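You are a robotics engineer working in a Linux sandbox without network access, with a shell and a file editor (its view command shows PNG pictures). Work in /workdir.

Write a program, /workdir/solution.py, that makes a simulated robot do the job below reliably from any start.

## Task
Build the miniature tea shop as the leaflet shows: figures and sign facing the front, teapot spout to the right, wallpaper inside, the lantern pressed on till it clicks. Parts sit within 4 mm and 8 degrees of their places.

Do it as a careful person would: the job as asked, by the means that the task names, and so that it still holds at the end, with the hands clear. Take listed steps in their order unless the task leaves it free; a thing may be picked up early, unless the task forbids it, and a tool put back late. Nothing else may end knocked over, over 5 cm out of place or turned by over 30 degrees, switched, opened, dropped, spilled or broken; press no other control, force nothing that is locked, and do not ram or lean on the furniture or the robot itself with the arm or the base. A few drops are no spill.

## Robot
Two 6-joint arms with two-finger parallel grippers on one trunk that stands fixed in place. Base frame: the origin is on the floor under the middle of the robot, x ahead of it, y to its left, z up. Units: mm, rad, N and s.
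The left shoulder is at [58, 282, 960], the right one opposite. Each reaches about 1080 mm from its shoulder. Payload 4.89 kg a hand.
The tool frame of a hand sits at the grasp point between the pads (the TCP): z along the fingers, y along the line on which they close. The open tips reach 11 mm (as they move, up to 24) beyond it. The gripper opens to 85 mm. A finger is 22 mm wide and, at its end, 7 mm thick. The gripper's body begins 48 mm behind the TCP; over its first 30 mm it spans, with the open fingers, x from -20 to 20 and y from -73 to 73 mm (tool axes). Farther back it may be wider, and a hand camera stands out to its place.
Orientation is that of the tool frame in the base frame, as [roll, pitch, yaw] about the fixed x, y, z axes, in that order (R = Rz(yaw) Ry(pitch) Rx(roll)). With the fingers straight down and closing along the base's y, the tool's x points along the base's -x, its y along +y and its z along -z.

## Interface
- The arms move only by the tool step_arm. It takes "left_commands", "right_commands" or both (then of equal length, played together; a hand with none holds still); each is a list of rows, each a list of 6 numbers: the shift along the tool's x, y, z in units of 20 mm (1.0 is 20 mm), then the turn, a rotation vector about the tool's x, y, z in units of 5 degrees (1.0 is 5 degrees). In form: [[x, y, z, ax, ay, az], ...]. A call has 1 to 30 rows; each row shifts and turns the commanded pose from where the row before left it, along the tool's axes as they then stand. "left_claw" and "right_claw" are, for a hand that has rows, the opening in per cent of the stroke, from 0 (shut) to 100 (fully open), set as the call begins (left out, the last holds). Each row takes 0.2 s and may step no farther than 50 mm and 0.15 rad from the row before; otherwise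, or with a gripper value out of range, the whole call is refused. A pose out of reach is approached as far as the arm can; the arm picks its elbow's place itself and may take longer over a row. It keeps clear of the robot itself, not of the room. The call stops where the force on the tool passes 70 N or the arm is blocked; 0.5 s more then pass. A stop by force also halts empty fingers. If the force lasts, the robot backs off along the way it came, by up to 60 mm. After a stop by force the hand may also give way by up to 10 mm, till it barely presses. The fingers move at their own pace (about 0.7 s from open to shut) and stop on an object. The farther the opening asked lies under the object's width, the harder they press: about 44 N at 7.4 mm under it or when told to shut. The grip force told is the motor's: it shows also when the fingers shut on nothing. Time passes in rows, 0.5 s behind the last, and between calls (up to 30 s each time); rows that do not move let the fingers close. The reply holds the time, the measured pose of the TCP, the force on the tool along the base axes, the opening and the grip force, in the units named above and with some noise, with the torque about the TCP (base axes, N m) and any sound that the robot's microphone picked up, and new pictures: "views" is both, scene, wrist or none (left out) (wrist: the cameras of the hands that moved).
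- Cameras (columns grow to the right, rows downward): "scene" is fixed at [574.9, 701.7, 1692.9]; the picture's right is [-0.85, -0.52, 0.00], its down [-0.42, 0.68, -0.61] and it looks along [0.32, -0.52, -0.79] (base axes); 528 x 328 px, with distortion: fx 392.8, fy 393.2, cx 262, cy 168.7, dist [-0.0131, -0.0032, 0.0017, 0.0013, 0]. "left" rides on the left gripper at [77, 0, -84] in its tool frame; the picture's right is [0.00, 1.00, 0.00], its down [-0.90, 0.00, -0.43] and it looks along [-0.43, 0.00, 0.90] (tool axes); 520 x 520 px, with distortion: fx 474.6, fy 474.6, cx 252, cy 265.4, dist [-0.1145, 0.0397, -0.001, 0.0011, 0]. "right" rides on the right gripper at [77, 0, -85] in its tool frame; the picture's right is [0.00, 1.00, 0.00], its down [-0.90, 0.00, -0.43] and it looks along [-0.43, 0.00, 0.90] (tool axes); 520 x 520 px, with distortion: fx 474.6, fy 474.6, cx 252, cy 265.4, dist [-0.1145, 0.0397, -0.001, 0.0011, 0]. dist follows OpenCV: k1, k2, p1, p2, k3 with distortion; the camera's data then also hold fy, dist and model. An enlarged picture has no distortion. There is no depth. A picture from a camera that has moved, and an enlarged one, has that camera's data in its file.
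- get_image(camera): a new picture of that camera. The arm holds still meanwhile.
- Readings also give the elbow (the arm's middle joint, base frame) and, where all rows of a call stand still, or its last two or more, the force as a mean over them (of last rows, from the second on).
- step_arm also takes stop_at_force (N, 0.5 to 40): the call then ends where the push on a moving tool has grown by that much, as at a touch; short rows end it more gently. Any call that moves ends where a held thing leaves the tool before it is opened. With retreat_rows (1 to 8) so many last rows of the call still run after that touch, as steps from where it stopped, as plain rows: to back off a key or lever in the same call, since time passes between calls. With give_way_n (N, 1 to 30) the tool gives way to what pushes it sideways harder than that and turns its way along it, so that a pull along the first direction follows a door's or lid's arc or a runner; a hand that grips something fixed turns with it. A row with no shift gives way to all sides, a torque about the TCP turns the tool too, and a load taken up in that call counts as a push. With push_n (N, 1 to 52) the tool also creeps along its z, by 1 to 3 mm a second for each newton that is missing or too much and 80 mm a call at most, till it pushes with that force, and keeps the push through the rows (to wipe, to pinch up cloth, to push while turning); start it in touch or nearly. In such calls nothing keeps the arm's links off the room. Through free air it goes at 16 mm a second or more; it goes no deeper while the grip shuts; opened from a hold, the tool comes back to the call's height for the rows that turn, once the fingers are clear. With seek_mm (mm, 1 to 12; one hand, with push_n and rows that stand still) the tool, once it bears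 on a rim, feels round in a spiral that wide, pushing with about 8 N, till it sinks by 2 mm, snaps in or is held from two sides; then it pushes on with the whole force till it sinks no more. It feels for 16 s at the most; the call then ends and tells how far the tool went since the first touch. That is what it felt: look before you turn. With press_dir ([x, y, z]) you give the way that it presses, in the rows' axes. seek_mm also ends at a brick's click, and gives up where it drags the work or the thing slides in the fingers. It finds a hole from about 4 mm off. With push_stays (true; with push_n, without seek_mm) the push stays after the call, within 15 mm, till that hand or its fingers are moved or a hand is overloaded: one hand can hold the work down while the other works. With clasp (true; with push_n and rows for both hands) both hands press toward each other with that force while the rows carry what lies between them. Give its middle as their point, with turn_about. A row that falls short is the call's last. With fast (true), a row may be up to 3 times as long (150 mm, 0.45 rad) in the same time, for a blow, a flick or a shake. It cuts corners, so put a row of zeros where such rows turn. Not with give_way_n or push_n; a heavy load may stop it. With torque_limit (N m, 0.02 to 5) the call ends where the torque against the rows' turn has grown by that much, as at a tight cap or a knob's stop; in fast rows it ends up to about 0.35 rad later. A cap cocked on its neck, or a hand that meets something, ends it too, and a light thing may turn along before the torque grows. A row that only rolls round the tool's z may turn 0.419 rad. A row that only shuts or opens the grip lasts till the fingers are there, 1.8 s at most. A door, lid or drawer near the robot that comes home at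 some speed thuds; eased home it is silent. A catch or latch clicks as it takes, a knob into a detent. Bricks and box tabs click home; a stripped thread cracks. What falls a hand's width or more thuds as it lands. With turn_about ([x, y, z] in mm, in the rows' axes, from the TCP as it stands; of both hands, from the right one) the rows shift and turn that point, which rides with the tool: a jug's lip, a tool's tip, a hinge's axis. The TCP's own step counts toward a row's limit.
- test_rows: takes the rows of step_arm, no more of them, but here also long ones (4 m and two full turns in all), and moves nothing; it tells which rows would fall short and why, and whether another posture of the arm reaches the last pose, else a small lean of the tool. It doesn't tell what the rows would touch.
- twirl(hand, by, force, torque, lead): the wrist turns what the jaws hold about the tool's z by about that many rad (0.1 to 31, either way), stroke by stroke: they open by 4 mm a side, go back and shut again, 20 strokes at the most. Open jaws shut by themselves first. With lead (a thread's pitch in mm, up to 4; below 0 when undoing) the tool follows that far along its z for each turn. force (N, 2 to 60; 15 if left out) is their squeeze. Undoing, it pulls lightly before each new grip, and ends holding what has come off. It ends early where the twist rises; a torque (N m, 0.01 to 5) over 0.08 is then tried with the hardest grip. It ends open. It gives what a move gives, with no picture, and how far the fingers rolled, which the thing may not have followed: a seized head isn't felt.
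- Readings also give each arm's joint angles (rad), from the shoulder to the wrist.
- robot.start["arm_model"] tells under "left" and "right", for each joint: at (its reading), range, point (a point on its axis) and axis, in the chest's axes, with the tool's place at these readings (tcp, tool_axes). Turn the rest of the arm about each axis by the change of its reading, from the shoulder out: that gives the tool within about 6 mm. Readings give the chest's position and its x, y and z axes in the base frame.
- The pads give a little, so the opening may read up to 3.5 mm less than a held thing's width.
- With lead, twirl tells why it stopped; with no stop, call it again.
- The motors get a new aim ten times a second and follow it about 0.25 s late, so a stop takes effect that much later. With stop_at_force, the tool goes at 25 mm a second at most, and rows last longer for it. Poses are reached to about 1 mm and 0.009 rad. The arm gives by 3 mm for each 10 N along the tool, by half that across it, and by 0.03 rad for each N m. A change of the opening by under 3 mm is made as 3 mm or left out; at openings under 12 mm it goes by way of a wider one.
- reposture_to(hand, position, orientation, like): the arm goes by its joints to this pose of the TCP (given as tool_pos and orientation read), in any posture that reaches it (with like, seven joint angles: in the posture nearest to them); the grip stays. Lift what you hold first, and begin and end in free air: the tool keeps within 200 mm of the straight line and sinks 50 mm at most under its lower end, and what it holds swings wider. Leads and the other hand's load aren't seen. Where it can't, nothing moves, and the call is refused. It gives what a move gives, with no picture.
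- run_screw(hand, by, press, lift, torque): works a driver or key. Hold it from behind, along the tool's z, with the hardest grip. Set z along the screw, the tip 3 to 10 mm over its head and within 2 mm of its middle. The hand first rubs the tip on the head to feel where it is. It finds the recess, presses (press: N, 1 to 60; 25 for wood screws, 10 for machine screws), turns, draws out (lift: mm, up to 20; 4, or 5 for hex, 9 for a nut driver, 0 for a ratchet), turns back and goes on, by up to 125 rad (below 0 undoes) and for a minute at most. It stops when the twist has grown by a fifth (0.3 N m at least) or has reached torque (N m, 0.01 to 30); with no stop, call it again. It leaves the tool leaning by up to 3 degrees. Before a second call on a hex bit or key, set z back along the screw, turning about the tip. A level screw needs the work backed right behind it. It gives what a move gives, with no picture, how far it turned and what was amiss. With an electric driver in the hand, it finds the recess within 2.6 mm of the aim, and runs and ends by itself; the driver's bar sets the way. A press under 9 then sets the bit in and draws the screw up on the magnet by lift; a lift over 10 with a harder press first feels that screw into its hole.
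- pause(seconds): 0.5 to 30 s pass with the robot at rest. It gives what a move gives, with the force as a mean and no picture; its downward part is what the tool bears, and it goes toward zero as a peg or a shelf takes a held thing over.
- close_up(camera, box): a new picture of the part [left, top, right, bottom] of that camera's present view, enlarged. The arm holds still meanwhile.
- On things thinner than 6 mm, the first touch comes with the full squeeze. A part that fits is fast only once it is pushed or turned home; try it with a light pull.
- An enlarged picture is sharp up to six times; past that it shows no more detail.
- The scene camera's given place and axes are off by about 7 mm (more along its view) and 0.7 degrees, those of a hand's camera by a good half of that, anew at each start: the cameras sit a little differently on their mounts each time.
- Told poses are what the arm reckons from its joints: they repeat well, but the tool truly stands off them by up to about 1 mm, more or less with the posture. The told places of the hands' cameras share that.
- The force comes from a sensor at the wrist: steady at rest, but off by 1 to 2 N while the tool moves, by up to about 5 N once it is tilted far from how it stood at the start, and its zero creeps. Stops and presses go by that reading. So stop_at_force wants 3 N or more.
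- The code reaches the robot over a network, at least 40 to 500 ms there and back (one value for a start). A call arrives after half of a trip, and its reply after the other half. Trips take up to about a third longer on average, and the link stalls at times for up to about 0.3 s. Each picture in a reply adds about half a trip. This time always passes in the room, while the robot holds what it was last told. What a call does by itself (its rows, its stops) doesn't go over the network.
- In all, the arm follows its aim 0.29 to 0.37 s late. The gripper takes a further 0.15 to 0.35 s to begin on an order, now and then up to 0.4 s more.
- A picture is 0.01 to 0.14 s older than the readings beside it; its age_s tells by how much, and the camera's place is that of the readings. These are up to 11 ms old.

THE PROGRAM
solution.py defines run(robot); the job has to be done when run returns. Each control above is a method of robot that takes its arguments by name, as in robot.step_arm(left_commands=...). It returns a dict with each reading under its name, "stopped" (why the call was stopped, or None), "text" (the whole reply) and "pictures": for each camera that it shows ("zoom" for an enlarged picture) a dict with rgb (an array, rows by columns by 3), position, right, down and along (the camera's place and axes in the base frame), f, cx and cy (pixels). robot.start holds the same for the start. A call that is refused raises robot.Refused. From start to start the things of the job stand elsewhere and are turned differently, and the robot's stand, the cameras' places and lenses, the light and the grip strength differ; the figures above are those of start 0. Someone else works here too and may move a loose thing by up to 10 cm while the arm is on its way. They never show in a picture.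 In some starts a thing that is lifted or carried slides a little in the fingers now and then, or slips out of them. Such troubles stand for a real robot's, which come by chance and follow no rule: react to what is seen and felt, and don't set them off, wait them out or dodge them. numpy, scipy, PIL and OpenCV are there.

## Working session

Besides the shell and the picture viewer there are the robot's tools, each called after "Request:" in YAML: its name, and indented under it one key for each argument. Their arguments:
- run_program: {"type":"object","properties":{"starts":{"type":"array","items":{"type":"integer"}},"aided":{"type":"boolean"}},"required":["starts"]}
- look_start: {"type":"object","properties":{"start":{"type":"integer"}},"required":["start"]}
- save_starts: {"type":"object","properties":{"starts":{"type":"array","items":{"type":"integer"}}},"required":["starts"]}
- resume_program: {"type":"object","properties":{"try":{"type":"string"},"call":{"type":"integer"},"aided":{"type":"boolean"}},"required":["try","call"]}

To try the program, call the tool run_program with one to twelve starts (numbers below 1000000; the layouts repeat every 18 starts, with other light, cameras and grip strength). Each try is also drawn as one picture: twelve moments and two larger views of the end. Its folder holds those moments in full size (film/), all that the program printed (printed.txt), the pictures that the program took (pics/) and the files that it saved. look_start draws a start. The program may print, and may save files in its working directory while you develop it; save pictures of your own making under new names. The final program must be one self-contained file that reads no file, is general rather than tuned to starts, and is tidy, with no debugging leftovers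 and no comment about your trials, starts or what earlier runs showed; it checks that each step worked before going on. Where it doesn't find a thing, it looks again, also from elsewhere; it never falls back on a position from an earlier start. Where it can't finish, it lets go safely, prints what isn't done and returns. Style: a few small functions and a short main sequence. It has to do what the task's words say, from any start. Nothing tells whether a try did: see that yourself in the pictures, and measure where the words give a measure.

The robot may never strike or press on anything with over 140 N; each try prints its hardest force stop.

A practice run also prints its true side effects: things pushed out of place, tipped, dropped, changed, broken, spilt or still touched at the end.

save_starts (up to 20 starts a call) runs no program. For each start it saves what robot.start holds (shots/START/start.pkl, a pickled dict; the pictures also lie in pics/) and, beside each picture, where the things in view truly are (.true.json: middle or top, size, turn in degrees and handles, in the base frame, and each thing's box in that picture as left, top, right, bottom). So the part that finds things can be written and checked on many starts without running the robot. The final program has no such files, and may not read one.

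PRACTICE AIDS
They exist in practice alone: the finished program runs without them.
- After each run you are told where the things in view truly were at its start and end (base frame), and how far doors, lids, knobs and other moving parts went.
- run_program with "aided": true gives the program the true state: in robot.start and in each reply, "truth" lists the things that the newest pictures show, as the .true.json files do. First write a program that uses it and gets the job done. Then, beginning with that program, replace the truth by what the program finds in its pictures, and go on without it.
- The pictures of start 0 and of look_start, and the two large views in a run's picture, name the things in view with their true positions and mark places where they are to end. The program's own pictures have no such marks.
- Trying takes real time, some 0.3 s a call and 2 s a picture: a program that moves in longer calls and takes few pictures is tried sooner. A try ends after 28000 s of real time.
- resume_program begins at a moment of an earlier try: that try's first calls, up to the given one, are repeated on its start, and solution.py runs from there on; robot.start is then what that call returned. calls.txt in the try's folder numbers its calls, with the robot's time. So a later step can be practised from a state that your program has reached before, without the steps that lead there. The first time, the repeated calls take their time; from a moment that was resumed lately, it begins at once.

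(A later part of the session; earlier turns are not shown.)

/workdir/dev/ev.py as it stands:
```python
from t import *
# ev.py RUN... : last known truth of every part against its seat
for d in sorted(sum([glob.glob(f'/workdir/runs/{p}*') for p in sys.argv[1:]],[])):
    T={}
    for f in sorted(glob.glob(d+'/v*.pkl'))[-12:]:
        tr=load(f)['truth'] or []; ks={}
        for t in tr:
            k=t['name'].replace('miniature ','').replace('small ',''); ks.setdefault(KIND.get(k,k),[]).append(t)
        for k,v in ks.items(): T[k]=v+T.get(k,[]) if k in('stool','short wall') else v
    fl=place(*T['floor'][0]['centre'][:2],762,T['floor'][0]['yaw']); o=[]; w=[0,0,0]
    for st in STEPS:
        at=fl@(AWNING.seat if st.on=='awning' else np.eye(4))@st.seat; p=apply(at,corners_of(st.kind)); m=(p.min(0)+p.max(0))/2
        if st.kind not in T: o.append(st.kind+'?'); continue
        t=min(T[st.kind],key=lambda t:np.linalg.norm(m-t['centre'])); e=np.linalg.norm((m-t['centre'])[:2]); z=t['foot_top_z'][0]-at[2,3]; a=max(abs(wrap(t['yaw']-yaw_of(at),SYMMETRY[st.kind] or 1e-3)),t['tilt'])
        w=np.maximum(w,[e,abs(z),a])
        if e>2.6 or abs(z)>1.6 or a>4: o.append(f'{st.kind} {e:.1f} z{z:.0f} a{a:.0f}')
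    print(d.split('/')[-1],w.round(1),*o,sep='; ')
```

```bash
cd /workdir; cat src/40_plan.py src/45_rescue.py
```

```text
# ---------------------------------------------------------------- planning

HOVER = 60.0  # how far over a grip or a seat the hand stops to look
ROOM = ((200, 1400), (-900, 1000))  # the part of the room that the height map covers
CAMERA, SIGHT = np.array([77, 0, -84.5]), np.array([-0.43, 0, 0.903])  # in the tool's frame
TILTS = (0, 12, -12, 20, -20, 28, -28, 35, -35, -38, 42, -42)


@dataclass
class Hold:
    """A way to hold a thing: its width there, the pads' contact in it, and how far from the tips that lies."""
    width: float
    z: float
    depth: float
    yaws: tuple = tuple(range(0, 360, 5))
    spots: tuple = ((0, 0),)
    lowest: float = 2.5  # the least height of the pads
    cost: float = 0.0


ALONG, ACROSS = (0, 180), (90, 270)  # yaws at which the fingers close along a thing's y, and along its x


def near(yaws, spread):
    return tuple((yaw + turn) % 360 for turn in sorted(range(-spread, spread + 1, 10), key=abs) for yaw in yaws)


def head_holds(z):
    return [Hold(36, z, 8, near(ACROSS, 20)), Hold(36, z, 8, near(ACROSS, 50), cost=1)]


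ROUGH = 6  # the cost of a hold that serves only to bring a thing nearer
HOLDS = {
    'urn': [Hold(30, 30, 12)], 'cat': head_holds(38), 'rabbit': head_holds(38), 'frog': head_holds(37),
    'dresser': [Hold(52, 58, 14, ACROSS), Hold(24, 58, 14, ALONG)],
    'counter': [Hold(32, 26, 8, ALONG, tuple((x, 0) for x in (0, -30, 30, -36, 36, -42, 42))),
                Hold(8, 36, 4, spots=((-38, 0), (38, 0)), lowest=32.5, cost=ROUGH)],
    'cake': [Hold(26, 10, 7)], 'stool': [Hold(26, 10, 7)], 'table': [Hold(44, 32, 8)],
    'teapot': [Hold(24, 10, 7, near(ALONG, 10)), Hold(24, 10, 7, near(ALONG, 40), cost=1)],
    'plant pot': [Hold(32, 20, 8)], 'lamp post': [Hold(17, 65, 10)], 'bush': [Hold(34, 9, 6)],
    'lantern': [Hold(28, 11, 7)], 'sign': [Hold(5, 32, 14, ALONG)],
    'long wall': [Hold(8, 104, 19, ALONG, tuple((x, 0) for x in range(-40, 41, 20)))],
    'short wall': [Hold(8, 110, 19, ALONG), Hold(8, 120, 14, ALONG, cost=2.5)],
    'awning': [Hold(52, 6, 4.5, ALONG, lowest=2)],
    'floor': [Hold(8, 6, 4.5, ALONG, ((0, 6),), 2), Hold(40, 6, 4.5, ACROSS, ((0, 6),), 2, cost=0.3)]}


@dataclass
class Plan:
    """Who takes a thing how, and where it goes; grip is the tool's place in the thing's frame."""
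    cost: float
    arm: Arm
    width: float
    grip: np.ndarray
    goal: np.ndarray
    endwise: bool = False

    def away(self, pose, distance):
        """A tool's place drawn away from the thing: upward, or if endwise along the fingers."""
        return pose @ place(z=-distance) if self.endwise else backed(pose, distance)


@lru_cache(None)
def grips(kind):
    """For each hold of a kind: its width, and the tool's places in the thing's frame with their costs."""
    result = []
    for hold in HOLDS[kind]:
        tip, poses, costs = tip_reach(hold.width), [], []
        for spot, yaw, tilt in product(hold.spots, hold.yaws, TILTS):
            pose = hand_pose(*spot, hold.z, yaw, tilt) @ place(-np.clip(tilt / 5, -6, 6), 0, hold.depth - tip)
            poses.append(raised(pose, max(0, hold.lowest - apply(pose, [(-11, 0, tip), (11, 0, tip)])[:, 2].min())))
            costs.append(hold.cost + abs(spot[0]) / 60 + (tilt / 32) ** 2 + 0.3 * (tilt > 0))
        result.append((hold.width, np.array(poses), np.array(costs)))
    return result


def crust(xs, ys, zs, step):
    """Points on the faces of a box."""
    grid = np.array(list(product(*(np.linspace(*ends, int(abs(ends[1] - ends[0]) / step) + 2)
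                                   for ends in (xs, ys, zs)))))
    return grid[np.isin(grid[:, 0], xs) | np.isin(grid[:, 2], zs[1:])]


@lru_cache(None)
def hand_points(opening):
    """Points on the fingers, the gripper, its camera and the wrist, in the tool's frame."""
    half, tip = opening / 2, tip_reach(opening)
    finger = np.vstack([crust((-11, 11), (half, half + 7), (tip - 37, tip), 6),
                        crust((-7, 7), (half + 10, half + 13), (tip - 37, tip - 6), 7),
                        crust((-14, 14), (half, half + 32), (tip - 52, tip - 41), 8),
                        crust((-14, 14), (half + 24, half + 44), (-78, tip - 56), 9)])
    return np.vstack([finger, finger * (1, -1, 1), crust((-20, 20), (-40, 40), (-100, -48), 10),
                      crust((-54, -29), (-18, 18), (-122, -85), 10), crust((62, 100), (-24, 24), (-119, -83), 10),
                      *(ring(radius, z, count=20) for radius, z in ((40, -103), (42, -135), (48, -170), (75, -242)))])


def footprint(thing):
    return outline_of(apply(thing.at, corners_of(thing.kind))[:, :2])


def foot_of(kind):
    """The ends of a thing's foot, or its middle if it is round."""
    half = 0 if SYMMETRY[kind] == 0 else corners_of(kind)[:, 0].max()
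    return np.array([(-half, 0, 0), (half, 0, 0)])


def footprint_shift(thing, goal):
    """How far a thing's corners are from where they would be at the goal."""
    return np.linalg.norm(apply(thing.at, corners_of(thing.kind)) - apply(goal, corners_of(thing.kind)), axis=1).max()


def stages(start, goal, count):
    """Level places from start to goal."""
    turn = wrap(yaw_of(goal) - yaw_of(start))
    return [place(*part * (goal - start)[:2, 3]) @ start @ place(yaw=part * turn) for part in np.linspace(0, 1, count)]


def swept(slab, goal, margin):
    return outline_of(*(footprint(Thing(slab.kind, at)) for at in stages(slab.at, goal, 4)), margin=margin)


def outline_of(*polygons, margin=0.0):
    """The convex outline around the polygons."""
    points = np.vstack(polygons)[:, None] + ring(margin, 0, count=12 if margin else 1)[:, :2]
    return cv2.convexHull(points.reshape(-1, 2).astype(np.float32))[:, 0]


def overlap(a, b):
    return cv2.intersectConvexConvex(a, b)[0] > 0


def distance_to(polygon, point):
    """Negative inside."""
    return -cv2.pointPolygonTest(polygon, (float(point[0]), float(point[1])), True)


@lru_cache(None)
def cage(kind):
    """Points on the edges of the box round a kind of thing."""
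    ends = np.array([corners_of(kind).min(0), corners_of(kind).max(0)])
    grid = np.array(list(product(*(np.linspace(a, b, int((b - a) / 8) + 2) for a, b in ends.T))))
    return grid[(grid[:, None] == ends).sum((1, 2)) >= 2]


class Terrain:
    """The height of what stands on the table, widened by several margins.

    If wary, it allows for a loose part anywhere, and for a leaflet that stands well forward.
    """
    MARGINS = (1, 2, 4, 14)

    def __init__(self, things, wary=False):
        self.corner = np.array(ROOM)[:, 0]
        heights = np.full(np.ptp(ROOM, axis=1)[::-1], TABLE, np.float32)
        heights += (2.5 * (np.arange(*ROOM[0]) - (1040 if wary else 1115))).clip(0, 280)  # the leaflet
        bodies = [apply(thing.at, piece.points) for thing in things for piece in thing.pieces if not piece.normal]
        for points in sorted(bodies, key=lambda points: points[:, 2].max()):
            hull = cv2.convexHull(np.round((points[:, :2] - self.corner) * 16).astype(np.int32))
            cv2.fillConvexPoly(heights, hull, float(points[:, 2].max()), shift=4)
        heights = heights.clip(TABLE + 75 * wary)
        self.maps = [cv2.dilate(heights, cv2.getStructuringElement(cv2.MORPH_ELLIPSE, (2 * margin + 1,) * 2))
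                     for margin in self.MARGINS]

    def heights(self, spots):
        x, y = (np.clip(spots[..., i] - low + 0.5, 0, high - low - 1).astype(int) for i, (low, high) in enumerate(ROOM))
        return np.array([heights[y, x] for heights in self.maps])

    def depths(self, poses, points, arm=None):
        """For each margin and pose: how deep the points, or the arm that bears them, dip into the terrain."""
        if len(poses) > BATCH:
            return np.hstack([self.depths(batch, points, arm) for batch in batches(poses)])
        spots = points @ poses[:, :3, :3].transpose(0, 2, 1) + poses[:, None, :3, 3]
        depths = (self.heights(spots) - spots[..., 2]).max(2)
        if arm:
            spots = underside(arm.side, poses)
            depths = np.maximum(depths, (self.heights(spots)[-1] - spots[..., 2]).max(1))
        return depths

    def costs(self, arm, poses, openings, rise=HOVER):
        """The cost of each tool pose: infinite where the arm does not reach or the hand has no room."""
        costs = np.full(len(poses), np.inf)
        able = arm.reaches(poses, 3, 3.01) & arm.reaches(raised(poses, rise), 3, 3.01)
        if able.any():
            tight = self.depths(poses[able], np.vstack([hand_points(opening) for opening in openings]), arm) > -1
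            spare, _, roll, _, _ = posture(arm.side, raised(poses[able], rise))
            strain = (30 - spare).clip(0) / 40 + (8 - spare).clip(0) + 15 * (np.abs(roll) - 2.9).clip(0)
            costs[able] = np.where(tight[0], np.inf, 1.5 * tight[1] + 0.7 * tight[2] + strain)
        return costs


def best_plan(arms, thing, goal, before, after, rise=HOVER, any_way_round=True):
    """The cheapest way to take a thing from its place to the goal in one grip, or None."""
    plans, symmetry = [], SYMMETRY[thing.kind] if any_way_round else 360
    for arm, (width, poses, costs) in product(arms, grips(thing.kind)):
        taking = costs + before.costs(arm, thing.at @ poses, (width + 12,))
        if np.isinf(taking).all():
            continue
        goals = [goal, goal @ place(yaw=180)] if symmetry == 180 else [goal]
        for end in goals:
            putting = after.costs(arm, end @ poses, (width, width + 8), rise)
            partners = np.arange(len(poses))
            if symmetry == 0:
                alike = np.abs(poses[:, None, 2] - poses[None, :, 2]).max(2) < 1e-6
                partners = np.where(alike, putting, np.inf).argmin(1)
                putting = np.where(alike, putting, np.inf).min(1)
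            best = np.argmin(taking + putting)
            plans.append(Plan((taking + putting)[best], arm, width, poses[best],
                              end @ poses[partners[best]] @ inv(poses[best])))
    return min((plan for plan in plans if plan.cost < np.inf), key=lambda plan: plan.cost, default=None)


def reach_cost(arm, kind, *places):
    """The cost of the best grip that serves at and over all these places of a thing, by the arm's reach alone."""
    best = np.inf
    for _, poses, costs in grips(kind):
        able = [arm.reaches(raised(at @ poses, rise), 18, 2.8) for at in places for rise in (0, HOVER)]
        best = min(best, costs[np.all(able, 0)].min(initial=np.inf))
    return best


def viewing_distance(kind):
    return 150 + 2 * np.linalg.norm(np.ptp(corners_of(kind), axis=0)) ** 0.85


def viewpoint(arm, target, distance, yaws, tilts, terrain):
    """The first pose with these tilts and yaws from which the arm's camera looks at the target, or None."""
    aim = place(*-(CAMERA + distance * SIGHT))
    poses = np.array([hand_pose(*target, yaw, tilt) @ aim for tilt in tilts for yaw in yaws])
    able = arm.reaches(poses, 15, 2.92) & (terrain.depths(poses, hand_points(60), arm)[-1] < -15)
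    return poses[able.argmax()] if able.any() else None


# ---------------------------------------------------------------- picking up what has fallen

BOXES = {'dresser': (52, 24, 73), 'counter': (110, 30, 31), 'long wall': (260, 8, 126), 'short wall': (68, 8, 126),
         'sign': (90, 5, 44), 'awning': (276, 52, 10)}
SLOTS = {'long wall': [(0, 60)], 'short wall': [(-60, 60), (0, 60), (60, 60), (-70, 0), (70, 0)],
         'sign': [(-70, 0), (70, 0), (0, 60), (0, -60)]}
SECOND_HOLDS = {'table': [(28, 5)], 'lamp post': [(11, 45)], 'rabbit': [(30, 9)], 'cat': [(30, 9)], 'frog': [(30, 9)]}
LYING = (place(pitch=90), place(pitch=-90), place(roll=90), place(roll=-90))


@lru_cache(None)
def free_grips(kind):
    """Like grips, but from all round the thing."""
    pairs = [(width, [(0, 0, z)], [place(yaw=yaw) for yaw in range(0, 180, 10)], list(product((0, -7, 7), (7, 3.5))))
             for width, z in [(HOLDS[kind][0].width, HOLDS[kind][0].z)] + SECOND_HOLDS.get(kind, [])]
    if kind in BOXES:
        pairs, size = [], np.array(BOXES[kind])
        for axis, frame in enumerate((place(yaw=90), place(), place(roll=90))):
            offsets = (size / 2 - 14).clip(0) * (np.arange(3) != axis)
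            spots = sorted(set(product(*np.outer(offsets, (-1, 0, 1)) + [[0], [0], [size[2] / 2]])))
            if size[axis] < 75:
                pairs.append((size[axis], spots, [frame], [(0, z) for z in (14, 9, *np.arange(6, -11, -0.8))]))
    result = []
    for width, spots, frames, tips in pairs:
        turns = np.array([frame @ hand_pose(0, 0, 0, yaw, tilt) for frame in frames for yaw in ALONG
                          for tilt in range(0, 360, 15)])
        poses = np.vstack([place(*spot) @ turns @ place(x, 0, z - tip_reach(width)) for spot in spots for x, z in tips])
        costs = [np.linalg.norm(spot - middle_of(kind)) / 100 + abs(x) / 10 for spot in spots for x, _ in tips]
        costs = np.repeat(costs, len(turns)) + np.hstack([contact_costs(kind, few, width) for few in batches(poses)])
        result.append((width, poses[costs < np.inf], costs[costs < np.inf]))
    return result


def contact_costs(kind, poses, width):
    """The less of a thing the pads touch the higher; infinite where it would meet another part of the hand."""
    points, _, _, area = skin(kind, 6000)
    x, y, z = ((points - poses[:, None, :3, 3]) @ poses[:, :3, :3]).transpose(2, 0, 1)
    behind = tip_reach(width) - z
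    inside = (np.abs(x) < 11) & (behind > 0)
    touched = area * np.minimum(*((inside & (side * y > width / 2 - 1.5)).sum(1) for side in (-1, 1)))
    clash = (behind > np.where(np.abs(x) < 24, 45, 90)) & (np.abs(x) < 105) | inside & (np.abs(y) > width / 2 + 1.5)
    return np.where(clash.any(1) | (touched < 12), np.inf, 80 / touched.clip(1))


def slant_costs(poses):
    """The hand should point down, with its camera on the upper side and its pads upright."""
    camera, roll, down = poses[:, 2, 0], poses[:, 2, 1], -poses[:, 2, 2]
    costs = np.where(camera > 0, 2, 4) * camera ** 2 + 4 * roll ** 2
    return np.where(down > 0.1, costs + 20 * (0.45 - down).clip(0), np.inf)


def endwise_costs(terrain, arm, poses, openings):
    return np.max([terrain.costs(arm, poses @ place(z=-back), openings, HOVER - back)
                   for back in (0, HOVER / 2, HOVER)], 0)


def pickups(arms, thing, terrain):
    """For each arm and width: the grips that it has room for on a fallen thing, and their costs."""
    result = []
    for arm, (width, poses, costs) in product(arms, free_grips(thing.kind)):
        costs = costs + slant_costs(thing.at @ poses)
        able = costs < np.inf
        costs[able] += endwise_costs(terrain, arm, thing.at @ poses[able], (width, width + 12))
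        result.append((arm, width, poses[costs < np.inf], costs[costs < np.inf]))
    return result


def turning_plan(options, goals, terrain):
    """The cheapest way to put a thing at one of the goals, which have the same side up, by the pickups; or None."""
    plans = []
    for arm, width, poses, costs in options if len(goals) else []:
        costs = costs + slant_costs(goals[0] @ poses) + 199 * np.abs((goals[0] @ poses)[:, 2, 1])
        chosen = [i for i in np.argsort(costs)[:40] if costs[i] < 20]
        for rank, goal in enumerate(goals if chosen else []):
            total = costs[chosen] + endwise_costs(terrain, arm, goal @ poses[chosen], (width, width + 8))
            plans.append(Plan(total.min() + rank / len(goals), arm, width, poses[chosen][total.argmin()], goal, True))
    return min((plan for plan in plans if plan.cost < np.inf), key=lambda plan: plan.cost, default=None)


def shoves(thing, frame, terrain):
    """The hand's places behind a thing to push it along the frame's x, and the shifts that it has room for."""
    turns = np.array([hand_pose(0, 0, 0, yaw, tilt) @ place(z=-tip_reach(0))
                      for yaw in range(0, 360, 15) for tilt in TILTS])
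    turns[:, 2, 3] += 2 + 11 * np.abs(turns[:, 2, 0])
    x, y, z = apply(inv(frame) @ thing.at, skin(thing.kind, 6000)[0]).T
    rear = x[np.abs(y) < 8].min()
    height = max(TABLE, z[(np.abs(y) < 8) & (x < rear + 4)].min())
    shifts = np.array([frame @ place(distance) @ inv(frame) for distance in range(0, 211, 10)])
    depths, ahead = terrain.depths(shifts @ thing.at, cage(thing.kind))[0], (shifts @ frame)[:, 0, 3]
    free = (depths < max(depths[0], 0) + 2) & (ahead >= min(ahead[0], AREA[0][0] + 120))
    return frame @ place(rear - 22, 0, height) @ turns, shifts[np.cumprod(free) > 0]


def shoving_plan(arms, thing, others):
    """The arm, its place to begin at and the shift that push a fallen thing toward where it can be picked up."""
    before, terrain, best = Terrain(others + [thing]), Terrain(others), (np.inf, None)
    x, y, _ = thing.at[:3, np.abs(thing.at[2, :3]).argmin()]
    for bearing in range(0, 360, 30):
        starts, shifts = shoves(thing, place(*thing.middle[:2], 0, bearing + np.degrees(np.arctan2(y, x))), terrain)
        costs = [[before.costs(arm, starts, (0,)) for arm in arms]]
        costs += [[terrain.costs(arm, shift @ starts, (0,)) for arm in arms] for shift in shifts[1:]]
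        costs = np.maximum.accumulate(costs) + slant_costs(starts)
        farthest = np.isfinite(costs).any((1, 2)).sum() - 1
        for aim in range(3, len(shifts), 2) if farthest > 1 else []:
            end = min(aim, farthest)
            cost = costs[end].min() + aim / 10 + aim - end
            if cost < best[0]:
                options = pickups(arms, Thing(thing.kind, shifts[aim] @ thing.at), terrain)
                cost += min(costs.min(initial=np.inf) for *_, costs in options)
            if cost < best[0]:
                side, start = np.unravel_index(costs[end].argmin(), costs[end].shape)
                best = (cost, (arms[side], starts[start], shifts[end]))
    if not best[1]:
        raise Trouble(f'there is no way to get at the {thing.kind}')
    return best[1]


def resting(kind, attitude):
    """A thing in that attitude, set on the origin."""
    corners = apply(attitude, corners_of(kind))
    return place(*-(corners.min(0) + corners.max(0))[:2] / 2, -corners[:, 2].min()) @ attitude
```

```bash
cd /workdir; cat src/00_head.py | sed -n 1,88p; grep -n "class Thing" -A60 src/*.py | cut -d- -f3- | head -90; ls runs | tail -14
```

```text
"""Builds the miniature tea shop in the leaflet's order.

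Every thing is a small model of coloured convex pieces, fitted to the edges in the hand cameras' pictures.
A planner picks the hand and the grip for each part from the arms' reach and the room around the fingers.
Units are mm and degrees; a place is a 4 x 4 matrix; a thing's front is its -y side.
"""
from contextlib import suppress
from dataclasses import dataclass, replace
from functools import lru_cache
from itertools import permutations, product

import cv2
import numpy as np
from scipy.ndimage import gaussian_filter1d
from scipy.optimize import least_squares
from scipy.spatial import ConvexHull
from scipy.spatial.transform import Rotation

TABLE = 740.0
BATCH = 50  # how many poses are judged at a time


class Trouble(Exception):
    """A step did not work."""


class Blocked(Trouble):
    """An arm stopped short without touching anything, as it does when the other arm is in its way."""


# ---------------------------------------------------------------- geometry

def place(x=0.0, y=0.0, z=0.0, yaw=0.0, pitch=0.0, roll=0.0):
    (ca, cb, cc), (sa, sb, sc) = (f(np.radians([yaw, pitch, roll])) for f in (np.cos, np.sin))
    return np.array([[ca * cb, ca * sb * sc - sa * cc, ca * sb * cc + sa * sc, x],
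                     [sa * cb, sa * sb * sc + ca * cc, sa * sb * cc - ca * sc, y],
                     [-sb, cb * sc, cb * cc, z], [0, 0, 0, 1]])


def twist(six):
    """The place given by a shift and a rotation vector."""
    matrix = np.eye(4)
    matrix[:3, :3] = Rotation.from_rotvec(six[3:], degrees=True).as_matrix()
    matrix[:3, 3] = six[:3]
    return matrix


def untwist(matrix):
    return np.r_[matrix[:3, 3], Rotation.from_matrix(matrix[:3, :3]).as_rotvec(degrees=True)]


def inv(matrix):
    return np.linalg.inv(matrix)


def apply(matrix, points):
    return np.asarray(points) @ matrix[:3, :3].T + matrix[:3, 3]


def raised(matrix, height):
    return place(z=height) @ matrix


def backed(tool, height):
    """A tool's place drawn back as steeply as it can go along its pads."""
    return place(*height * ((0, 0, 1) - tool[2, 1] * tool[:3, 1])) @ tool


def yaw_of(matrix):
    return np.degrees(np.arctan2(matrix[1, 0], matrix[0, 0]))


def upright(matrix, z):
    return place(*matrix[:2, 3], z, yaw_of(matrix))


def lean_of(matrix):
    return np.degrees(np.arccos(np.clip(matrix[2, 2], -1, 1)))


def wrap(angle, period=360):
    return (angle + period / 2) % period - period / 2


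def batches(poses):
    return np.array_split(poses, len(poses) // BATCH + 1)


src/10_models.py:224:class Thing:
    """local is its place in the room, or on the base that it stands in.

    While that is not known it is None, and clue may tell at which place the thing was lost.
    """
    kind: str
    local: np.ndarray = None
    base: 'Thing' = None
    clue: np.ndarray = None

    @property
    def known(self):
        return self.local is not None and (not self.base or self.base.known)

    @property
    def at(self):
        return self.base.at @ self.local if self.base else self.local

    @at.setter
    def at(self, at):
        self.local = inv(self.base.at) @ at if self.base else at

    @property
    def pieces(self):
        if self.base and self.kind in SUNK:
            return SUNK[self.kind]
        return posed(self.kind, self.at) if self.known else MODELS[self.kind]

    @property
    def middle(self):
        return apply(self.at, middle_of(self.kind))

    @property
    def fallen(self):
        """Whether it is known to be anywhere but in a base or upright on the table."""
        standing = (0, 0, 1, TABLE - FOOT.get(self.kind, 0))
        return self.known and not self.base and not np.allclose(self.at[2], standing, atol=0.01)

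    def lose(self, clue=None):
        self.local, self.base, self.clue = None, None, clue


035_start202
035_start203
036_start204
036_start205
036_start206
036_start207
036_start208
036_start209
036_start210
036_start211
036_start212
036_start213
036_start214
036_start215
```

```bash
cd /workdir/dev; python sum.py 036 2>&1 | cut -c1-170 | head -120
```

```text
== 036_start204
cake: [250|641] !! TROUBLE the fingers did not close on the cake
cake: [252|648] take_stock
cake: [277|724] fallen? cake m0.47 n338 [ 782.5 -414.1 751.8] up [ 0.1 -0.2 10 ] lean 1 true [ 0.5 0.2 -2.7 0 0 ] 4 4s
cake: [286|755] fallen? cake m0.40 n901 [ 782.4 -414.4 751.7] up [ 0.2 -0.1 10 ] lean 1 true [ 0.5 0.3 -2.5 -0 0 ] 8 8s
cake: [286|755] hunted cake(782.7,-414.2,740,54) None
teapot: [341|896] inspect floor [-0.6 0.2 0.1 0 -0.1 -0 ] 0.95 SLID [-1 0.2 1.6 0.4 2.4 0.2] [0.78] true [-0.6 0.2 -0.9 0.2 1 ]
stool: [372|973] inspect floor [-0.6 0.1 0.1 0 -0 -0.1] 0.97 SLID [-0.2 -1.2 0 -3.1 1.1 -0 ] [0.63] true [-0.9 -0.2 0.2 -0 0 ]
rabbit: [480|1220] inspect floor [-0.2 -0 0.1 0 -0 -0.1] 0.83 SLID [ 0.2 0.5 -2.8 -0.7 0.2 -4 ] [0.77] true [ 0.8 -0.9 -0.4 -0.9 0 ]
press_lantern lantern: [593|1459] {'push_n': 15} heard: snap
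press_lantern lantern: [604|1490] take_stock
slide rack: [638|1586] stopped in row 15 (left hand): the held thing left the tool; cp is now the measu
slide rack: [642|1592] !! TROUBLE the left hand was stopped on its way (stopped in row 15 (left hand): the held thing left the tool; the commanded pose is now the measure
slide rack: [643|1597] take_stock
slide rack: [645|1604] MOVED lamp post(675,106.8,762,-4.5) [ -7 -58.8 -23.5 0 91 ]
slide rack: [666|1667] fallen? awning m0.39 n2307 [710.5 165.7 756.8] up [-0 -4.8 8.7] lean 29 true None 4 9s
slide rack: [675|1702] fallen? awning m0.40 n4858 [710.6 165.7 756.9] up [-0 -4.8 8.7] lean 29 true None 8 19s
slide rack: [675|1702] hunted awning(711,163.3,752.4,10.8) None fallen
slide rack: [675|1702] rescue right w52 c2.9 y11t-0r-29>y0t0r0 (710,250,740,0) up [0 0 1]
slide floor: [716|1829] take_stock
slide floor: [740|1900] fallen? lamp post m0.41 n316 [667.3 48.1 775.8] up [ 2.9 9.6 -0 ] lean 90 true [ 4.7 -1.7 0.1 0 91 ] 4 7s
slide floor: [749|1934] fallen? lamp post m0.38 n757 [667.4 48 775.7] up [ 5.2 -8.5 -0.1] lean 91 true [ 4.6 -1.6 -0 0 91 ] 8 15s
slide floor: [749|1934] hunted lamp post(657,84,776.1,-163.5) None fallen
slide floor: [752|1957] MOVED lamp post(657,84,776.1,-163.5) [ 4.6 -1.6 -0 0 91 ]
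slide floor: [758|1972] fallen? lantern m0.41 n139 [678.8 7.9 773.2] up [ 4.9 -5.8 -6.5] lean 131 true None 4 7s
slide floor: [767|2004] fallen? lantern m0.41 n482 [679 8 774.3] up [ 0.8 10 -0.1] lean 91 true None 8 13s
slide floor: [767|2004] hunted lantern(675.3,21.5,774.5,15.2) None fallen
slide floor: [767|2004] rescue right w11 c3.8 y105t31r2>y-60t-60r-0 (660,-150,740,0) up [0 0 1]
slide floor: [789|2068] rescue right w28 c0.7 y-75t-1r5>y-90t-0r0 (760,-161,754,0) up [0 1 0]
slide floor: [791|2083] MOVED lamp post(660.4,-150.1,740,0) [-16.4 43.1 -23.5 -0 90 ]
slide floor: [791|2083] refit lantern(675.3,21.5,774.5,15.2) m0.00 d[-0 0 0] FAILED
slide floor: [797|2093] !! TROUBLE the fingers did not close on the lantern
slide floor: [799|2101] take_stock
slide floor: [814|2142] refit lamp post(660.4,-150.1,740,0) m0.00 d[0 0 0] FAILED
slide floor: [823|2172] fallen? lantern m0.44 n205 [632.5 -66.7 753.3] up [-5.3 -8.5 -0.2] lean 91 true None 4 5s
slide floor: [833|2207] fallen? lantern m0.39 n517 [632.7 -66.6 753.1] up [-5.7 -8.2 -0.1] lean 91 true None 8 9s
slide floor: [833|2207] hunted lantern(636.5,-80.1,753.3,15.5) None fallen
slide floor: [833|2207] fallen? lamp post m0.34 n49 [ 655.3 -116.8 777 ] up [-6.3 1 7.7] lean 40 true [ -7.8 14.3 -19.4 -0 90 ] 6 6s
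slide floor: [842|2249] fallen? lamp post m0.40 n302 [ 643.4 -106.8 754.1] up [ 1.6 9.9 -0 ] lean 90 true [-3.4 1.3 -0.2 -0 90 ] 4 5s
slide floor: [851|2281] fallen? lamp post m0.40 n748 [ 643.5 -107 754 ] up [1.4 9.9 0.2] lean 89 true [-3.4 1.5 0.5 0 90 ] 8 9s
slide floor: [851|2281] hunted lamp post(653.4,-143.1,753.4,-164.6) None fallen
slide floor: [851|2281] rescue right w11 c3.7 y-76t29r2>y80t-60r0 (660,-175,740,0) up [0 0 1]
slide floor: [854|2304] MOVED lamp post(653.4,-143.1,753.4,-164.6) [-3.4 1.5 0.5 0 90 ]
slide floor: [872|2337] rescue NONE
slide floor: [872|2337] rescue shove right (622.7,-31.9,770.7,106) y-74t0r-0 [ 8.3 -28.8]
slide floor: [885|2386] fallen? lantern m0.45 n376 [ 660 -174.1 819.7] up [-0 -0.1 10 ] lean 0 true None 4 5s
slide floor: [894|2418] fallen? lantern m0.43 n892 [ 660 -174.2 819.6] up [ 0 -0 10] lean 0 true None 8 11s
slide floor: [894|2418] hunted lantern(659.9,-174.2,805.6,-98.5) None fallen
slide floor: [894|2418] rescue right w28 c0.6 y-8t-0r-0>y90t0r0 (735,-250,740,0) up [0 0 1]
slide floor: [917|2484] take_stock
slide floor: [941|2558] fallen? lantern m0.44 n303 [ 659.4 -174.7 820 ] up [-0.1 0.1 10 ] lean 1 true None 4 6s
slide floor: [950|2590] fallen? lantern m0.43 n825 [ 659.4 -174.8 819.5] up [ 0.1 0 10 ] lean 0 true None 8 11s
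slide floor: [950|2590] hunted lantern(659.4,-174.8,805.5,97) None fallen
slide floor: [950|2590] rescue right w28 c0.6 y7t-0r0>y-90t0r0 (760,-150,740,0) up [0 0 1]
slide floor: [974|2656] take_stock
slide floor: [998|2732] fallen? lantern m0.44 n302 [ 659.3 -174.8 820.1] up [ 0.1 -0.1 10 ] lean 1 true None 4 7s
slide floor: [1007|2766] fallen? lantern m0.43 n820 [ 659.6 -174.8 819.8] up [-0.1 -0 10 ] lean 0 true None 8 10s
slide floor: [1007|2766] hunted lantern(659.5,-174.8,805.8,-48.3) None fallen
slide floor: [1007|2766] rescue right w28 c0.6 y42t-0r0>y90t0r0 (760,-150,740,0) up [0 0 1]
slide floor: [1029|2824] take_stock
slide floor: [1054|2898] fallen? lantern m0.44 n300 [ 659.6 -175 819.9] up [ 0.2 0.1 10 ] lean 1 true None 4 7s
slide floor: [1063|2931] fallen? lantern m0.43 n826 [ 659.7 -175.1 819.6] up [ 0 0.1 10 ] lean 0 true None 8 11s
slide floor: [1063|2931] hunted lantern(659.7,-175.1,805.6,44.8) None fallen
slide floor: [1063|2931] rescue right w28 c0.6 y-45t-0r0>y-90t0r0 (760,-200,740,0) up [0 0 1]
slide floor: [1087|2994] take_stock
slide floor: [1111|3069] fallen? lantern m0.44 n301 [ 658.8 -175.7 819.9] up [-0.1 -0 10 ] lean 0 true None 4 6s
slide floor: [1120|3101] fallen? lantern m0.43 n821 [ 658.8 -175.8 819.6] up [ 0.1 -0 10 ] lean 0 true None 8 8s
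slide floor: [1120|3101] hunted lantern(658.7,-175.7,805.6,-156) None fallen
slide floor: [1120|3101] rescue right w28 c0.6 y-66t-0r-0>y90t0r0 (760,-200,740,0) up [0 0 1]
slide floor: [1145|3170] end; real 3100
== 036_start205
dresser: [211|533] inspect floor [-0.3 -0.1 0.2 -0 -0 0 ] 0.99 SLID [-1.7 -0.2 -5.3 -0 1.5 0.1] [0.61] true [-1.6 0 -0.5 -0.3 3 ]
dresser: [215|541] seek [0.8, 0.8, -8.9] it sank and bears again, or
table: [364|872] refit table(675.9,137.8,762,-88.9) m0.26 d[-2.4 -0.5 0 ]
press_lantern lantern: [544|1233] {'push_n': 15} heard: snap
press_lantern lantern: [554|1262] take_stock
long wall: [595|1374] seek [-1.4, -1, -14.2] it sank and bears again, or
short wall: [621|1439] inspect floor [-0.2 -0.2 -0.1 0.1 -0 -0 ] 0.90 aside [-0.7 -0.4 -8.7 -0.1 0.3 -0.1] [0.8, 0.84] [0.72] true None
short wall: [660|1540] seek [-2.5, -0.8, -0.3]~ left {'push_n': 10, 'seek_
awning: [691|1620] stopped in row 30 (left hand): the held thing left the tool; cp is now the measu
awning: [695|1625] !! TROUBLE the left hand was stopped on its way (stopped in row 30 (left hand): the held thing left the tool; the commanded pose is now the measured on
awning: [696|1630] take_stock
awning: [711|1672] way floor m0.19 [-0.5 -0.1 0.1] 6
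awning: [720|1700] fallen? awning m0.22 n1011 [713.1 93.7 786.2] up [-0 8.7 -4.9] lean 120 true None 4 9s
awning: [729|1735] fallen? awning m0.26 n3045 [712.8 93.4 786.3] up [-0 -8.7 4.9] lean 60 true None 8 16s
awning: [729|1735] hunted awning(717.3,93.6,783.8,92.4) None fallen
awning: [729|1735] rescue left w10 c4.6 y-72t26r-33>y-90t-60r-0 (690.1,325,878,0) up [1 0 0]
awning: [732|1770] refit awning(717,90.8,783.8,92.8) m0.31 d[-2.8 0.2 0.2]
awning: [759|1825] fallen? awning m0.33 n2331 [686.5 338.6 877.6] up [10 0 0] lean 90 true None 4 13s
awning: [768|1860] fallen? awning m0.34 n4026 [686.4 338.7 877.6] up [-10 -0 0] lean 90 true None 8 17s
awning: [768|1860] hunted awning(681.2,338.7,877.5,-22.2) None fallen
awning: [768|1860] rescue left w10 c1.4 y89t-0r-0>y-0t-0r0 (685,330.1,878,-90) up [-1 0 0]
awning: [796|1948] fallen? awning m0.33 n1933 [685.3 324 877.6] up [-10 0 0] lean 90 true None 4 12s
awning: [805|1982] fallen? awning m0.34 n3335 [685.3 324 877.6] up [10 -0 0] lean 90 true None 8 16s
awning: [805|1982] hunted awning(685.4,329.1,877.6,160.8) None fallen
awning: [805|1982] rescue left w52 c3.3 y-90t-60r0>y-120t30r0 (685,350,740,60) up [0 0 1]
slide floor: [843|2098] take_stock
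slide floor: [867|2168] fallen? teapot m0.38 n203 [743 111.3 806.3] up [-0.2 0 10 ] lean 1 true [ 0.1 0.7 -0.3 -0 0 ] 4 7s
slide floor: [876|2201] fallen? teapot m0.36 n545 [742.9 111.5 806.2] up [-0.1 -0.2 10 ] lean 1 true [ 0.2 0.5 -0.1 -0.1 0 ] 8 12s
slide floor: [876|2201] hunted teapot(742.6,112,793,-78.9) floor
teapot: [892|2265] sits teapot False [ 0.1 0.1 0.1 -0 -0.2 11.3]
awning: [938|2373] stopped in row 7 (left hand): the held thing left the tool; cp is now the measur
awning: [942|2379] !! TROUBLE the awning slipped out of the fingers
awning: [944|2385] take_stock
awning: [967|2454] fallen? awning m0.43 n4031 [685.3 350.9 744.8] up [ 0 0 10] lean 0 true None 4 11s
awning: [976|2490] fallen? awning m0.43 n7893 [685.3 351 744.9] up [-0 -0 10] lean 0 true None 8 18s
awning: [976|2490] hunted awning(685.3,351,740,59.5) None
sign: [1020|2626] refit sign(814.9,400.1,750,-90.4) m0.21 d[-0.1 -0.5 -0.2]
sign: [1034|2654] inspect awning [ 0.3 0.2 -0.5 0 0.1 -0.3] 0.99 aside [-0.4 -0.2 -5.2 -0 -0.2 -0 ] [0.68, 0.7] [0.54] true None
sign: [1058|2716] end; real 2795
== 036_start206
counter: [196|517] stopped in row 6 (right hand): the held thing left the tool; cp is now the measu
counter: [200|523] !! TROUBLE the right hand was stopped on its way (stopped in row 6 (right hand): the held thing left the tool; the commanded pose is now the measured o
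counter: [202|531] take_stock
counter: [226|602] fallen? counter m0.34 n643 [756.3 82.3 788.3] up [ 0.7 -3 9.5] lean 18 true [ 0 0 3 0.4 19 ] 4 8s
counter: [235|636] fallen? counter m0.36 n1632 [756.3 82.3 788.4] up [-0.7 3 9.5] lean 18 true [ 0.1 -0 3 0.4 19 ] 8 18s
counter: [235|636] hunted counter(750.3,80.9,769.3,90.6) None fallen
counter: [235|636] rescue right w30 c1.2 y-94t-10r-18>y-150t-15r0 (835,-450,740,30) up [0 0 1]
counter: [238|670] MOVED counter(750.3,80.9,769.3,90.6) [ 0.1 -0 3 0.4 19 ]
counter: [293|797] inspect floor [0.2 0 0.2 0 0 0.1] 0.97 SLID [ 4.2 -0.4 -5.5 -0 -7.6 -0.1] [0.79] true [ 0.8 -1.1 1.3 0.4 8 ]
```

```bash
cd /workdir; sed -n 1,222p src/10_models.py
```

```text
# ---------------------------------------------------------------- models of the things

COLOURS = dict(  # as they show where the table shows as given
    table=(110, 92, 78), white=(235, 234, 224), grey=(208, 204, 186), dim=(105, 98, 88), wood=(182, 153, 120),
    oak=(160, 130, 98), peg=(130, 97, 66), dark=(62, 48, 36), red=(160, 58, 56), maroon=(92, 35, 31),
    clay=(174, 103, 69), rust=(105, 64, 44), green=(78, 125, 76), leaf=(62, 99, 55), purple=(107, 81, 129),
    orange=(184, 108, 47), teal=(78, 138, 137), sky=(116, 160, 177), blue=(72, 94, 101), shelf=(42, 58, 61),
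    yellow=(190, 165, 60), gold=(115, 82, 32), black=(50, 48, 47), pink=(140, 108, 112), cream=(214, 203, 178),
    beige=(135, 128, 108), cocoa=(80, 58, 48), mint=(130, 152, 125), panel=(90, 70, 48), rose=(134, 88, 98),
    chalk=(150, 146, 138))


@dataclass
class Piece:
    """A convex body, or with a normal a flat patch on the body listed before it; vague if only its colour counts."""
    colour: str
    points: np.ndarray
    normal: tuple = None
    vague: bool = False
    light: float = 0.0


def ring(radius, z, x=0.0, y=0.0, count=32):
    angles = np.arange(count) * 2 * np.pi / count
    return np.c_[x + radius * np.cos(angles), y + radius * np.sin(angles), np.full(count, z)]


def lathe(colour, *profile, x=0.0, y=0.0, top=None):
    """A turned body from (radius, height) pairs; top is the colour of its level top, if that shows."""
    body = [Piece(colour, np.vstack([ring(r, z, x, y) for r, z in profile]))]
    return body + ([Piece(top, ring(*profile[-1], x, y), (0, 0, 1))] if top else [])


def ball(colour, x, y, z, *radii):
    """A ball with one radius, or with one along each axis."""
    count = 32 if radii[0] > 10 else 12
    unit = np.vstack([ring(np.cos(a), np.sin(a), count=count) for a in np.radians(np.arange(-82.5, 90, 15))])
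    return [Piece(colour, unit * radii + (x, y, z))]


def patch(colour, xs, ys, zs, normal, vague=False):
    return [Piece(colour, np.array(list(product(xs, ys, zs)), float), normal, vague)]


def block(colour, xs, ys, zs, top=None):
    return patch(colour, xs, ys, zs, None) + (patch(top, xs, ys, zs[1:], (0, 0, 1)) if top else [])


def rod(colour, start, end, radius):
    return [Piece(colour, np.vstack([ball(colour, *p, radius)[0].points[::3] for p in (start, end)]))]


def peg(x, y, z, top, colour='peg'):
    return lathe(colour, (4, z), (4, top - 2.2), (2.5, top), x=x, y=y)


def tab(colour, x, y, half, z, top, bevel=1.5):
    return [Piece(colour, np.array([(x + i * (half - cut), y + j * (4 - cut), h) for i in (-1, 1) for j in (-1, 1)
                                    for cut, h in ((0, z), (0, top - 2.2), (bevel, top))]))]


def figure(colour):
    pieces = lathe(colour, (13, 0), (14.6, 5), (15.3, 9), (12.5, 18), (9, 25)) + ball('beige', 0, -13, 13.5, 7, 4, 9)
    for side in (-1, 1):
        pieces += rod(colour, (side * 11.3, -2.3, 20), (side * 15.5, -5, 12.4), 3.4)
    return pieces


def round_head(colour):
    return (ball(colour, 0, 0, 38.4, 18.2, 18.2, 16.3) + ball('white', 0, -17.6, 34.8, 3.8, 1.5, 1.5)
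            + ball('black', 0, -19.4, 36, 1.5) + ball('black', -7.3, -16.8, 42, 1.8))


def wall(paper, half):
    front = (0, -1, 0)
    return (block('beige', (-half, half), (-4, 4), (0, 126), 'cream')
            + patch('panel', (1 - half, half - 1), (-4,), (15, 49.5), front)
            + patch(paper, (1 - half, half - 1), (-4,), (49.5, 125.5), front))


def floor_pieces():
    up = (0, 0, 1)
    pieces = block('dark', (-140, 140), (-95, 95), (-22, 0), 'wood')
    pieces += patch('white', (-118, 118), (-90, 74), (0,), up)
    xs, ys = np.linspace(-118, 118, 13), np.linspace(74, -90, 9)
    for i, j in product(range(12), range(8)):
        if (i + j) % 2 == 0:
            pieces += patch('grey', xs[i:i + 2], ys[j:j + 2], (0,), up)
    pieces += patch('dark', (-130.3, 130.3), (77.7, 86.3), (0,), up)
    for side in (-1, 1):
        pieces += patch('dark', (side * 121.7, side * 130.3), (7.7, 76.3), (0,), up)
    for x, y in ((-108, -60), (-62, -60), (-16, -60), (52, -64), (112, -64), (0, 52), (80, 54)):
        pieces += peg(x, y, 0, 9)
    return pieces + tab('peg', -78, 55, 12, 0, 9) + tab('peg', 0, 6, 20, 0, 9)


def rack_pieces():
    pieces = block('dark', (-140, 140), (-80, 80), (-22, 0), 'oak')
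    for x, y, length, width in ((0, 60, 131, 4.5), (-70, 0, 35.2, 4.5), (70, 0, 35.2, 4.5), (0, -60, 31.2, 3)):
        pieces += patch('dark', (x - length, x + length), (y - width, y + width), (0,), (0, 0, 1))
    return pieces


def awning_pieces():
    up = (0, 0, 1)
    pieces = block('maroon', (-138, 138), (-26, 26), (0, 10), 'red')
    for side in (-1, 1):
        for x in (38, 66, 94):
            pieces += patch('white', (side * x, side * (x + 14)), (-26.4, 26.4), (10.3,), up)
            for y in (-1, 1):
                pieces += patch('dim', (side * x, side * (x + 14)), (y * 26.4,), (0, 10.3), (0, y, 0))
        pieces += patch('dark', (side * 121, side * 131), (-11, 11), (10,), up)
    return pieces + patch('dark', (-30.4, 30.4), (-2.8, 2.8), (10,), up)


def dresser_pieces():
    pieces = block('blue', (-26, 26), (-12, 12), (0, 73), 'sky')
    for zs, cups in (((50, 70), ('gold', 'pink')), ((26, 48), ('rust', 'maroon'))):
        pieces += patch('shelf', (-23.5, 23.5), (-12,), zs, (0, -1, 0))
        for colour, xs in zip(cups, ((-18, -9), (9, 18))):
            pieces += patch(colour, xs, (-12,), (zs[1] - 13, zs[1]), (0, -1, 0), vague=True)
    return pieces


def counter_pieces():
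    pieces = block('rose', (-55, 55), (-14, 14), (0, 28))
    for side, x in product((-1, 1), np.arange(-4, 5) * 11.45):
        pieces += patch('chalk', (x - 3.3, x + 3.3), (side * 14,), (5.5, 22.3), (0, side, 0))
    return pieces + block('panel', (-58, 58), (-16, 16), (28, 31), 'wood') + peg(-38, 0, 31, 40) + peg(38, 0, 31, 40)


def frog_pieces():
    pieces = figure('green') + ball('green', 0, 0, 37.2, 18.9, 16.7, 11.1)
    for side in (-1, 1):
        pieces += (ball('green', side * 9.9, -4, 50.5, 6.2) + ball('white', side * 9.5, -9.4, 51.3, 3.8)
                   + ball('black', side * 9.5, -11.9, 51.8, 1.6) + ball('green', side * 10.3, -9.8, 2.5, 6, 5.8, 1.5))
    return pieces


MODELS = {
    'floor': floor_pieces(),
    'rack': rack_pieces(),
    'urn': lathe('gold', (15, 0), (15, 40), (11, 46), (2.5, 48)) + lathe('gold', (2.5, 48), (4, 54)),
    'cat': (figure('orange') + round_head('orange') + rod('teal', (4, -12.5, 22), (6.9, -16, 11), 2.4)
            + lathe('orange', (7.4, 48), (0.7, 60.6), x=-10.2) + lathe('orange', (7.4, 48), (0.7, 60.6), x=10.2)),
    'dresser': dresser_pieces(),
    'counter': counter_pieces(),
    'cake': (lathe('cocoa', (13, 0), (13, 7.5)) + lathe('beige', (13.1, 7.5), (13.1, 9)) +
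             lathe('cocoa', (13, 9), (13, 17)) + lathe('beige', (13, 17), (13, 18.3), top='cream')
             + ball('red', 0, 0, 21, 3.4)),
    'teapot': (lathe('teal', (10.5, 0), (12, 11), (10.7, 17), (6, 21), (2, 22)) + lathe('teal', (2, 22), (3, 26))
               + rod('teal', (-11, 0, 16), (-17.3, 0, 15.5), 1.4) + rod('teal', (-17.5, 0, 15), (-17.5, 0, 7), 1.4)
               + rod('teal', (-11, 0, 6), (-17.3, 0, 6.5), 1.4)
               + rod('teal', (11, 0, 8), (15.5, 0, 12.5), 1.7) + rod('teal', (15.5, 0, 12.5), (18, 0, 19.5), 1.7)),
    'stool': lathe('maroon', (13, 0), (13, 16.5), (12, 18), top='red') + peg(0, 0, 18, 27),
    'table': (lathe('dim', (14, 0), (14, 10), (6, 14)) + lathe('dim', (6, 14), (5, 28))
              + lathe('dim', (22, 28), (22, 36), top='white')),
    'rabbit': (figure('purple') + round_head('purple') + ball('black', 7.3, -16.8, 42, 1.8)
               + ball('purple', -7.2, 0, 60.2, 4.5, 4.5, 10.6) + ball('cocoa', 7.2, 0, 60.2, 4.5, 4.5, 10.6)),
    'frog': frog_pieces(),
    'lamp post': (lathe('black', (14, 0), (14, 10), (6, 15)) + lathe('black', (6, 15), (5.3, 63))
                  + lathe('black', (5.3, 63), (8.3, 66)) + peg(0, 0, 66, 75, 'black')),
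    'plant pot': (lathe('rust', (12, 0), (14.3, 18)) + lathe('rust', (16, 18), (16, 22), top='clay')
                  + peg(0, 0, 22, 41, 'rust')),
    'lantern': (lathe('yellow', (9, 0), (13, 5), (14, 11), (12.7, 19), (8, 25))
                + lathe('black', (8, 25), (8, 28))),
    'bush': lathe('leaf', (14, 0), (17, 5), (17, 9), (16, 20), (9.5, 34), (3, 44)),
    'long wall': wall('mint', 130) + patch('black', (-21, 21), (-4,), (82, 113), (0, -1, 0)),
    'short wall': (wall('pink', 34) + [Piece('cocoa', ring(20, 0)[:, [0, 2, 1]] + (0, -4, 87.5), (0, -1, 0)),
                                       Piece('sky', ring(17, 0)[:, [0, 2, 1]] + (0, -4, 87.5), (0, -1, 0))]
                   + tab('cream', 0, 0, 10, 126, 136, 2.2)),
    'awning': awning_pieces(),
    'sign': (block('cocoa', (-30, 30), (-2.5, 2.5), (0, 12))
             + block('cocoa', (-45, 45), (-2.5, 2.5), (12, 44), 'rust')
             + patch('teal', (-42.3, -17), (-2.5,), (14, 42.3), (0, -1, 0))
             + patch('dim', (-17, 42.3), (-2.5,), (14, 42.3), (0, -1, 0))),
}

RACK_SLOT = 12.0  # how deep the walls and the sign stand in the rack
RACKED = [('long wall', 0, 60), ('short wall', -70, 0), ('short wall', 70, 0), ('sign', 0, -60)]
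SUNK = {kind: [Piece(p.colour, np.maximum(p.points, (-np.inf, -np.inf, RACK_SLOT)), p.normal) for p in MODELS[kind]]
        for kind, _, _ in RACKED}
MODELS['full rack'] = MODELS['rack'] + [Piece(p.colour, p.points + (x, y, -RACK_SLOT), p.normal)
                                        for kind, x, y in RACKED for p in SUNK[kind]]
FOOT = {'floor': -22, 'rack': -22, 'full rack': -22}  # where the origin is not at the foot
SYMMETRY = {kind: 0 for kind in MODELS}  # the least turn that leaves a thing as it was
SYMMETRY.update({kind: 360 for kind in ('floor', 'rack', 'full rack', 'cat', 'dresser', 'teapot', 'rabbit', 'frog',
                                        'long wall', 'short wall', 'sign')}, counter=180, awning=180)
TOPS = {  # what shows from above: colours, height, and radius or half length and half width
    'floor': (('white', 'grey', 'wood'), 22, 140, 95), 'rack': (('oak',), 22, 140, 80),
    'full rack': (('cream',), 136, 130, 4), 'long wall': (('cream',), 136, 130, 4),
    'short wall': (('cream',), 136, 34, 4), 'sign': (('rust',), 54, 45, 3),
    'awning': (('red', 'white'), 10, 138, 26), 'counter': (('wood',), 31, 58, 16), 'dresser': (('sky',), 73, 26, 12),
    'urn': (('gold', 'yellow'), 30, 16), 'cat': (('orange',), 36, 18), 'cake': (('cream',), 18, 13),
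    'teapot': (('teal',), 12, 12), 'stool': (('red', 'maroon'), 16, 13), 'table': (('white',), 36, 22),
    'rabbit': (('purple',), 36, 18), 'frog': (('green',), 34, 18), 'lamp post': (('black',), 10, 14),
    'plant pot': (('clay',), 22, 16), 'lantern': (('yellow', 'black'), 14, 14), 'bush': (('leaf',), 15, 17)}


@lru_cache(None)
def corners_of(kind):
    points = np.vstack([piece.points for piece in MODELS[kind]])
    return points[ConvexHull(points).vertices]


def middle_of(kind):
    return (corners_of(kind).min(0) + corners_of(kind).max(0)) / 2


def posed(kind, at):
    """A model's pieces as they are lit in that attitude: the more a flat face looks up, the brighter it is."""
    pieces, up = [], at[2, :3]
    for piece in MODELS[kind] if lean_of(at) > 30 else []:
        boxy = len(piece.points) == 8
        gain = max(up @ piece.normal, 0) - piece.normal[2] - 0.5 if piece.normal else -0.5 * boxy
        pieces.append(replace(piece, light=0.26 * gain))
        for normal in np.diag(np.sign(up))[np.abs(up) > 0.3] if boxy else []:
            face = piece.points[np.argsort(piece.points @ normal)[4:]]
            pieces.append(Piece(piece.colour, face, tuple(normal), light=0.26 * (up @ normal - 0.5)))
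    return pieces or MODELS[kind]
```

```bash
cd /workdir; cat dev/build.sh; cat dev/e8.py; wc -l dev/debug.py; grep -n "lantern\|lamp" dev/debug.py dev/ev.py src/2*.py src/30*.py
```

```text
#!/bin/bash
# build.sh            -> final file;  build.sh dev [experiment.py] -> with the logging harness
cd /workdir; cat src/*.py > solution.py
if [ "$1" = dev ]; then cat dev/trace.py dev/debug.py $2 >> solution.py; fi
python -m py_compile solution.py
_FL = [(908,104),(864,-40),(820,47),(897,149),(890,60),(919,31),(856,49),(907,91),(883,47),(889,-6),(794,64),(915,126),(903,55),(857,111),(818,94),(876,155),(858,55),(827,21)]
def _layout(robot):
    c = [t['centre'] for t in robot.start['truth'] if 'floor' in t['name']][0]
    return int(np.argmin(np.linalg.norm(np.array(_FL) - c[:2], axis=1)))
def experiment(robot):
    r = np.random.default_rng(int(abs(robot.start['left_tool_pos'][0]) * 10) + int(robot.start['pictures']['left']['f'] * 10))
    u = lambda n=1: list(r.uniform(0.2, 1, n)); lay = _layout(robot); globals()['TRIES'] = 5
    if lay in (15, 11):
        fetch, install, st = Workshop.fetch_floor, Workshop.install, set()
        Workshop.fetch_floor = lambda shop: len(shop.fitted) >= 15 and fetch(shop)
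        def install2(shop, step):
            n = STEPS.index(step)
            if n in (16, 19) and n not in st:
                st.add(n); LOG('INJECTED drag')
                shop.slide(shop.floor, [t for t in shop.fitted.values() if t.kind in BOXES], place(-25 if n == 16 else 30, -40) @ shop.floor.at @ place(yaw=8))
            install(shop, step)
        Workshop.install = install2
    elif lay not in (1, 3):
        INJECT['short wall'] = [u()[0]] if r.random() < 0.4 else u(2); INJECT['counter'] = u()
        if r.random() < 0.7: INJECT['awning'] = u()
    LOG('INJECTED plan', lay, {k: np.round(v, 2).tolist() for k, v in INJECT.items()})
    _run(robot)
220 dev/debug.py
```

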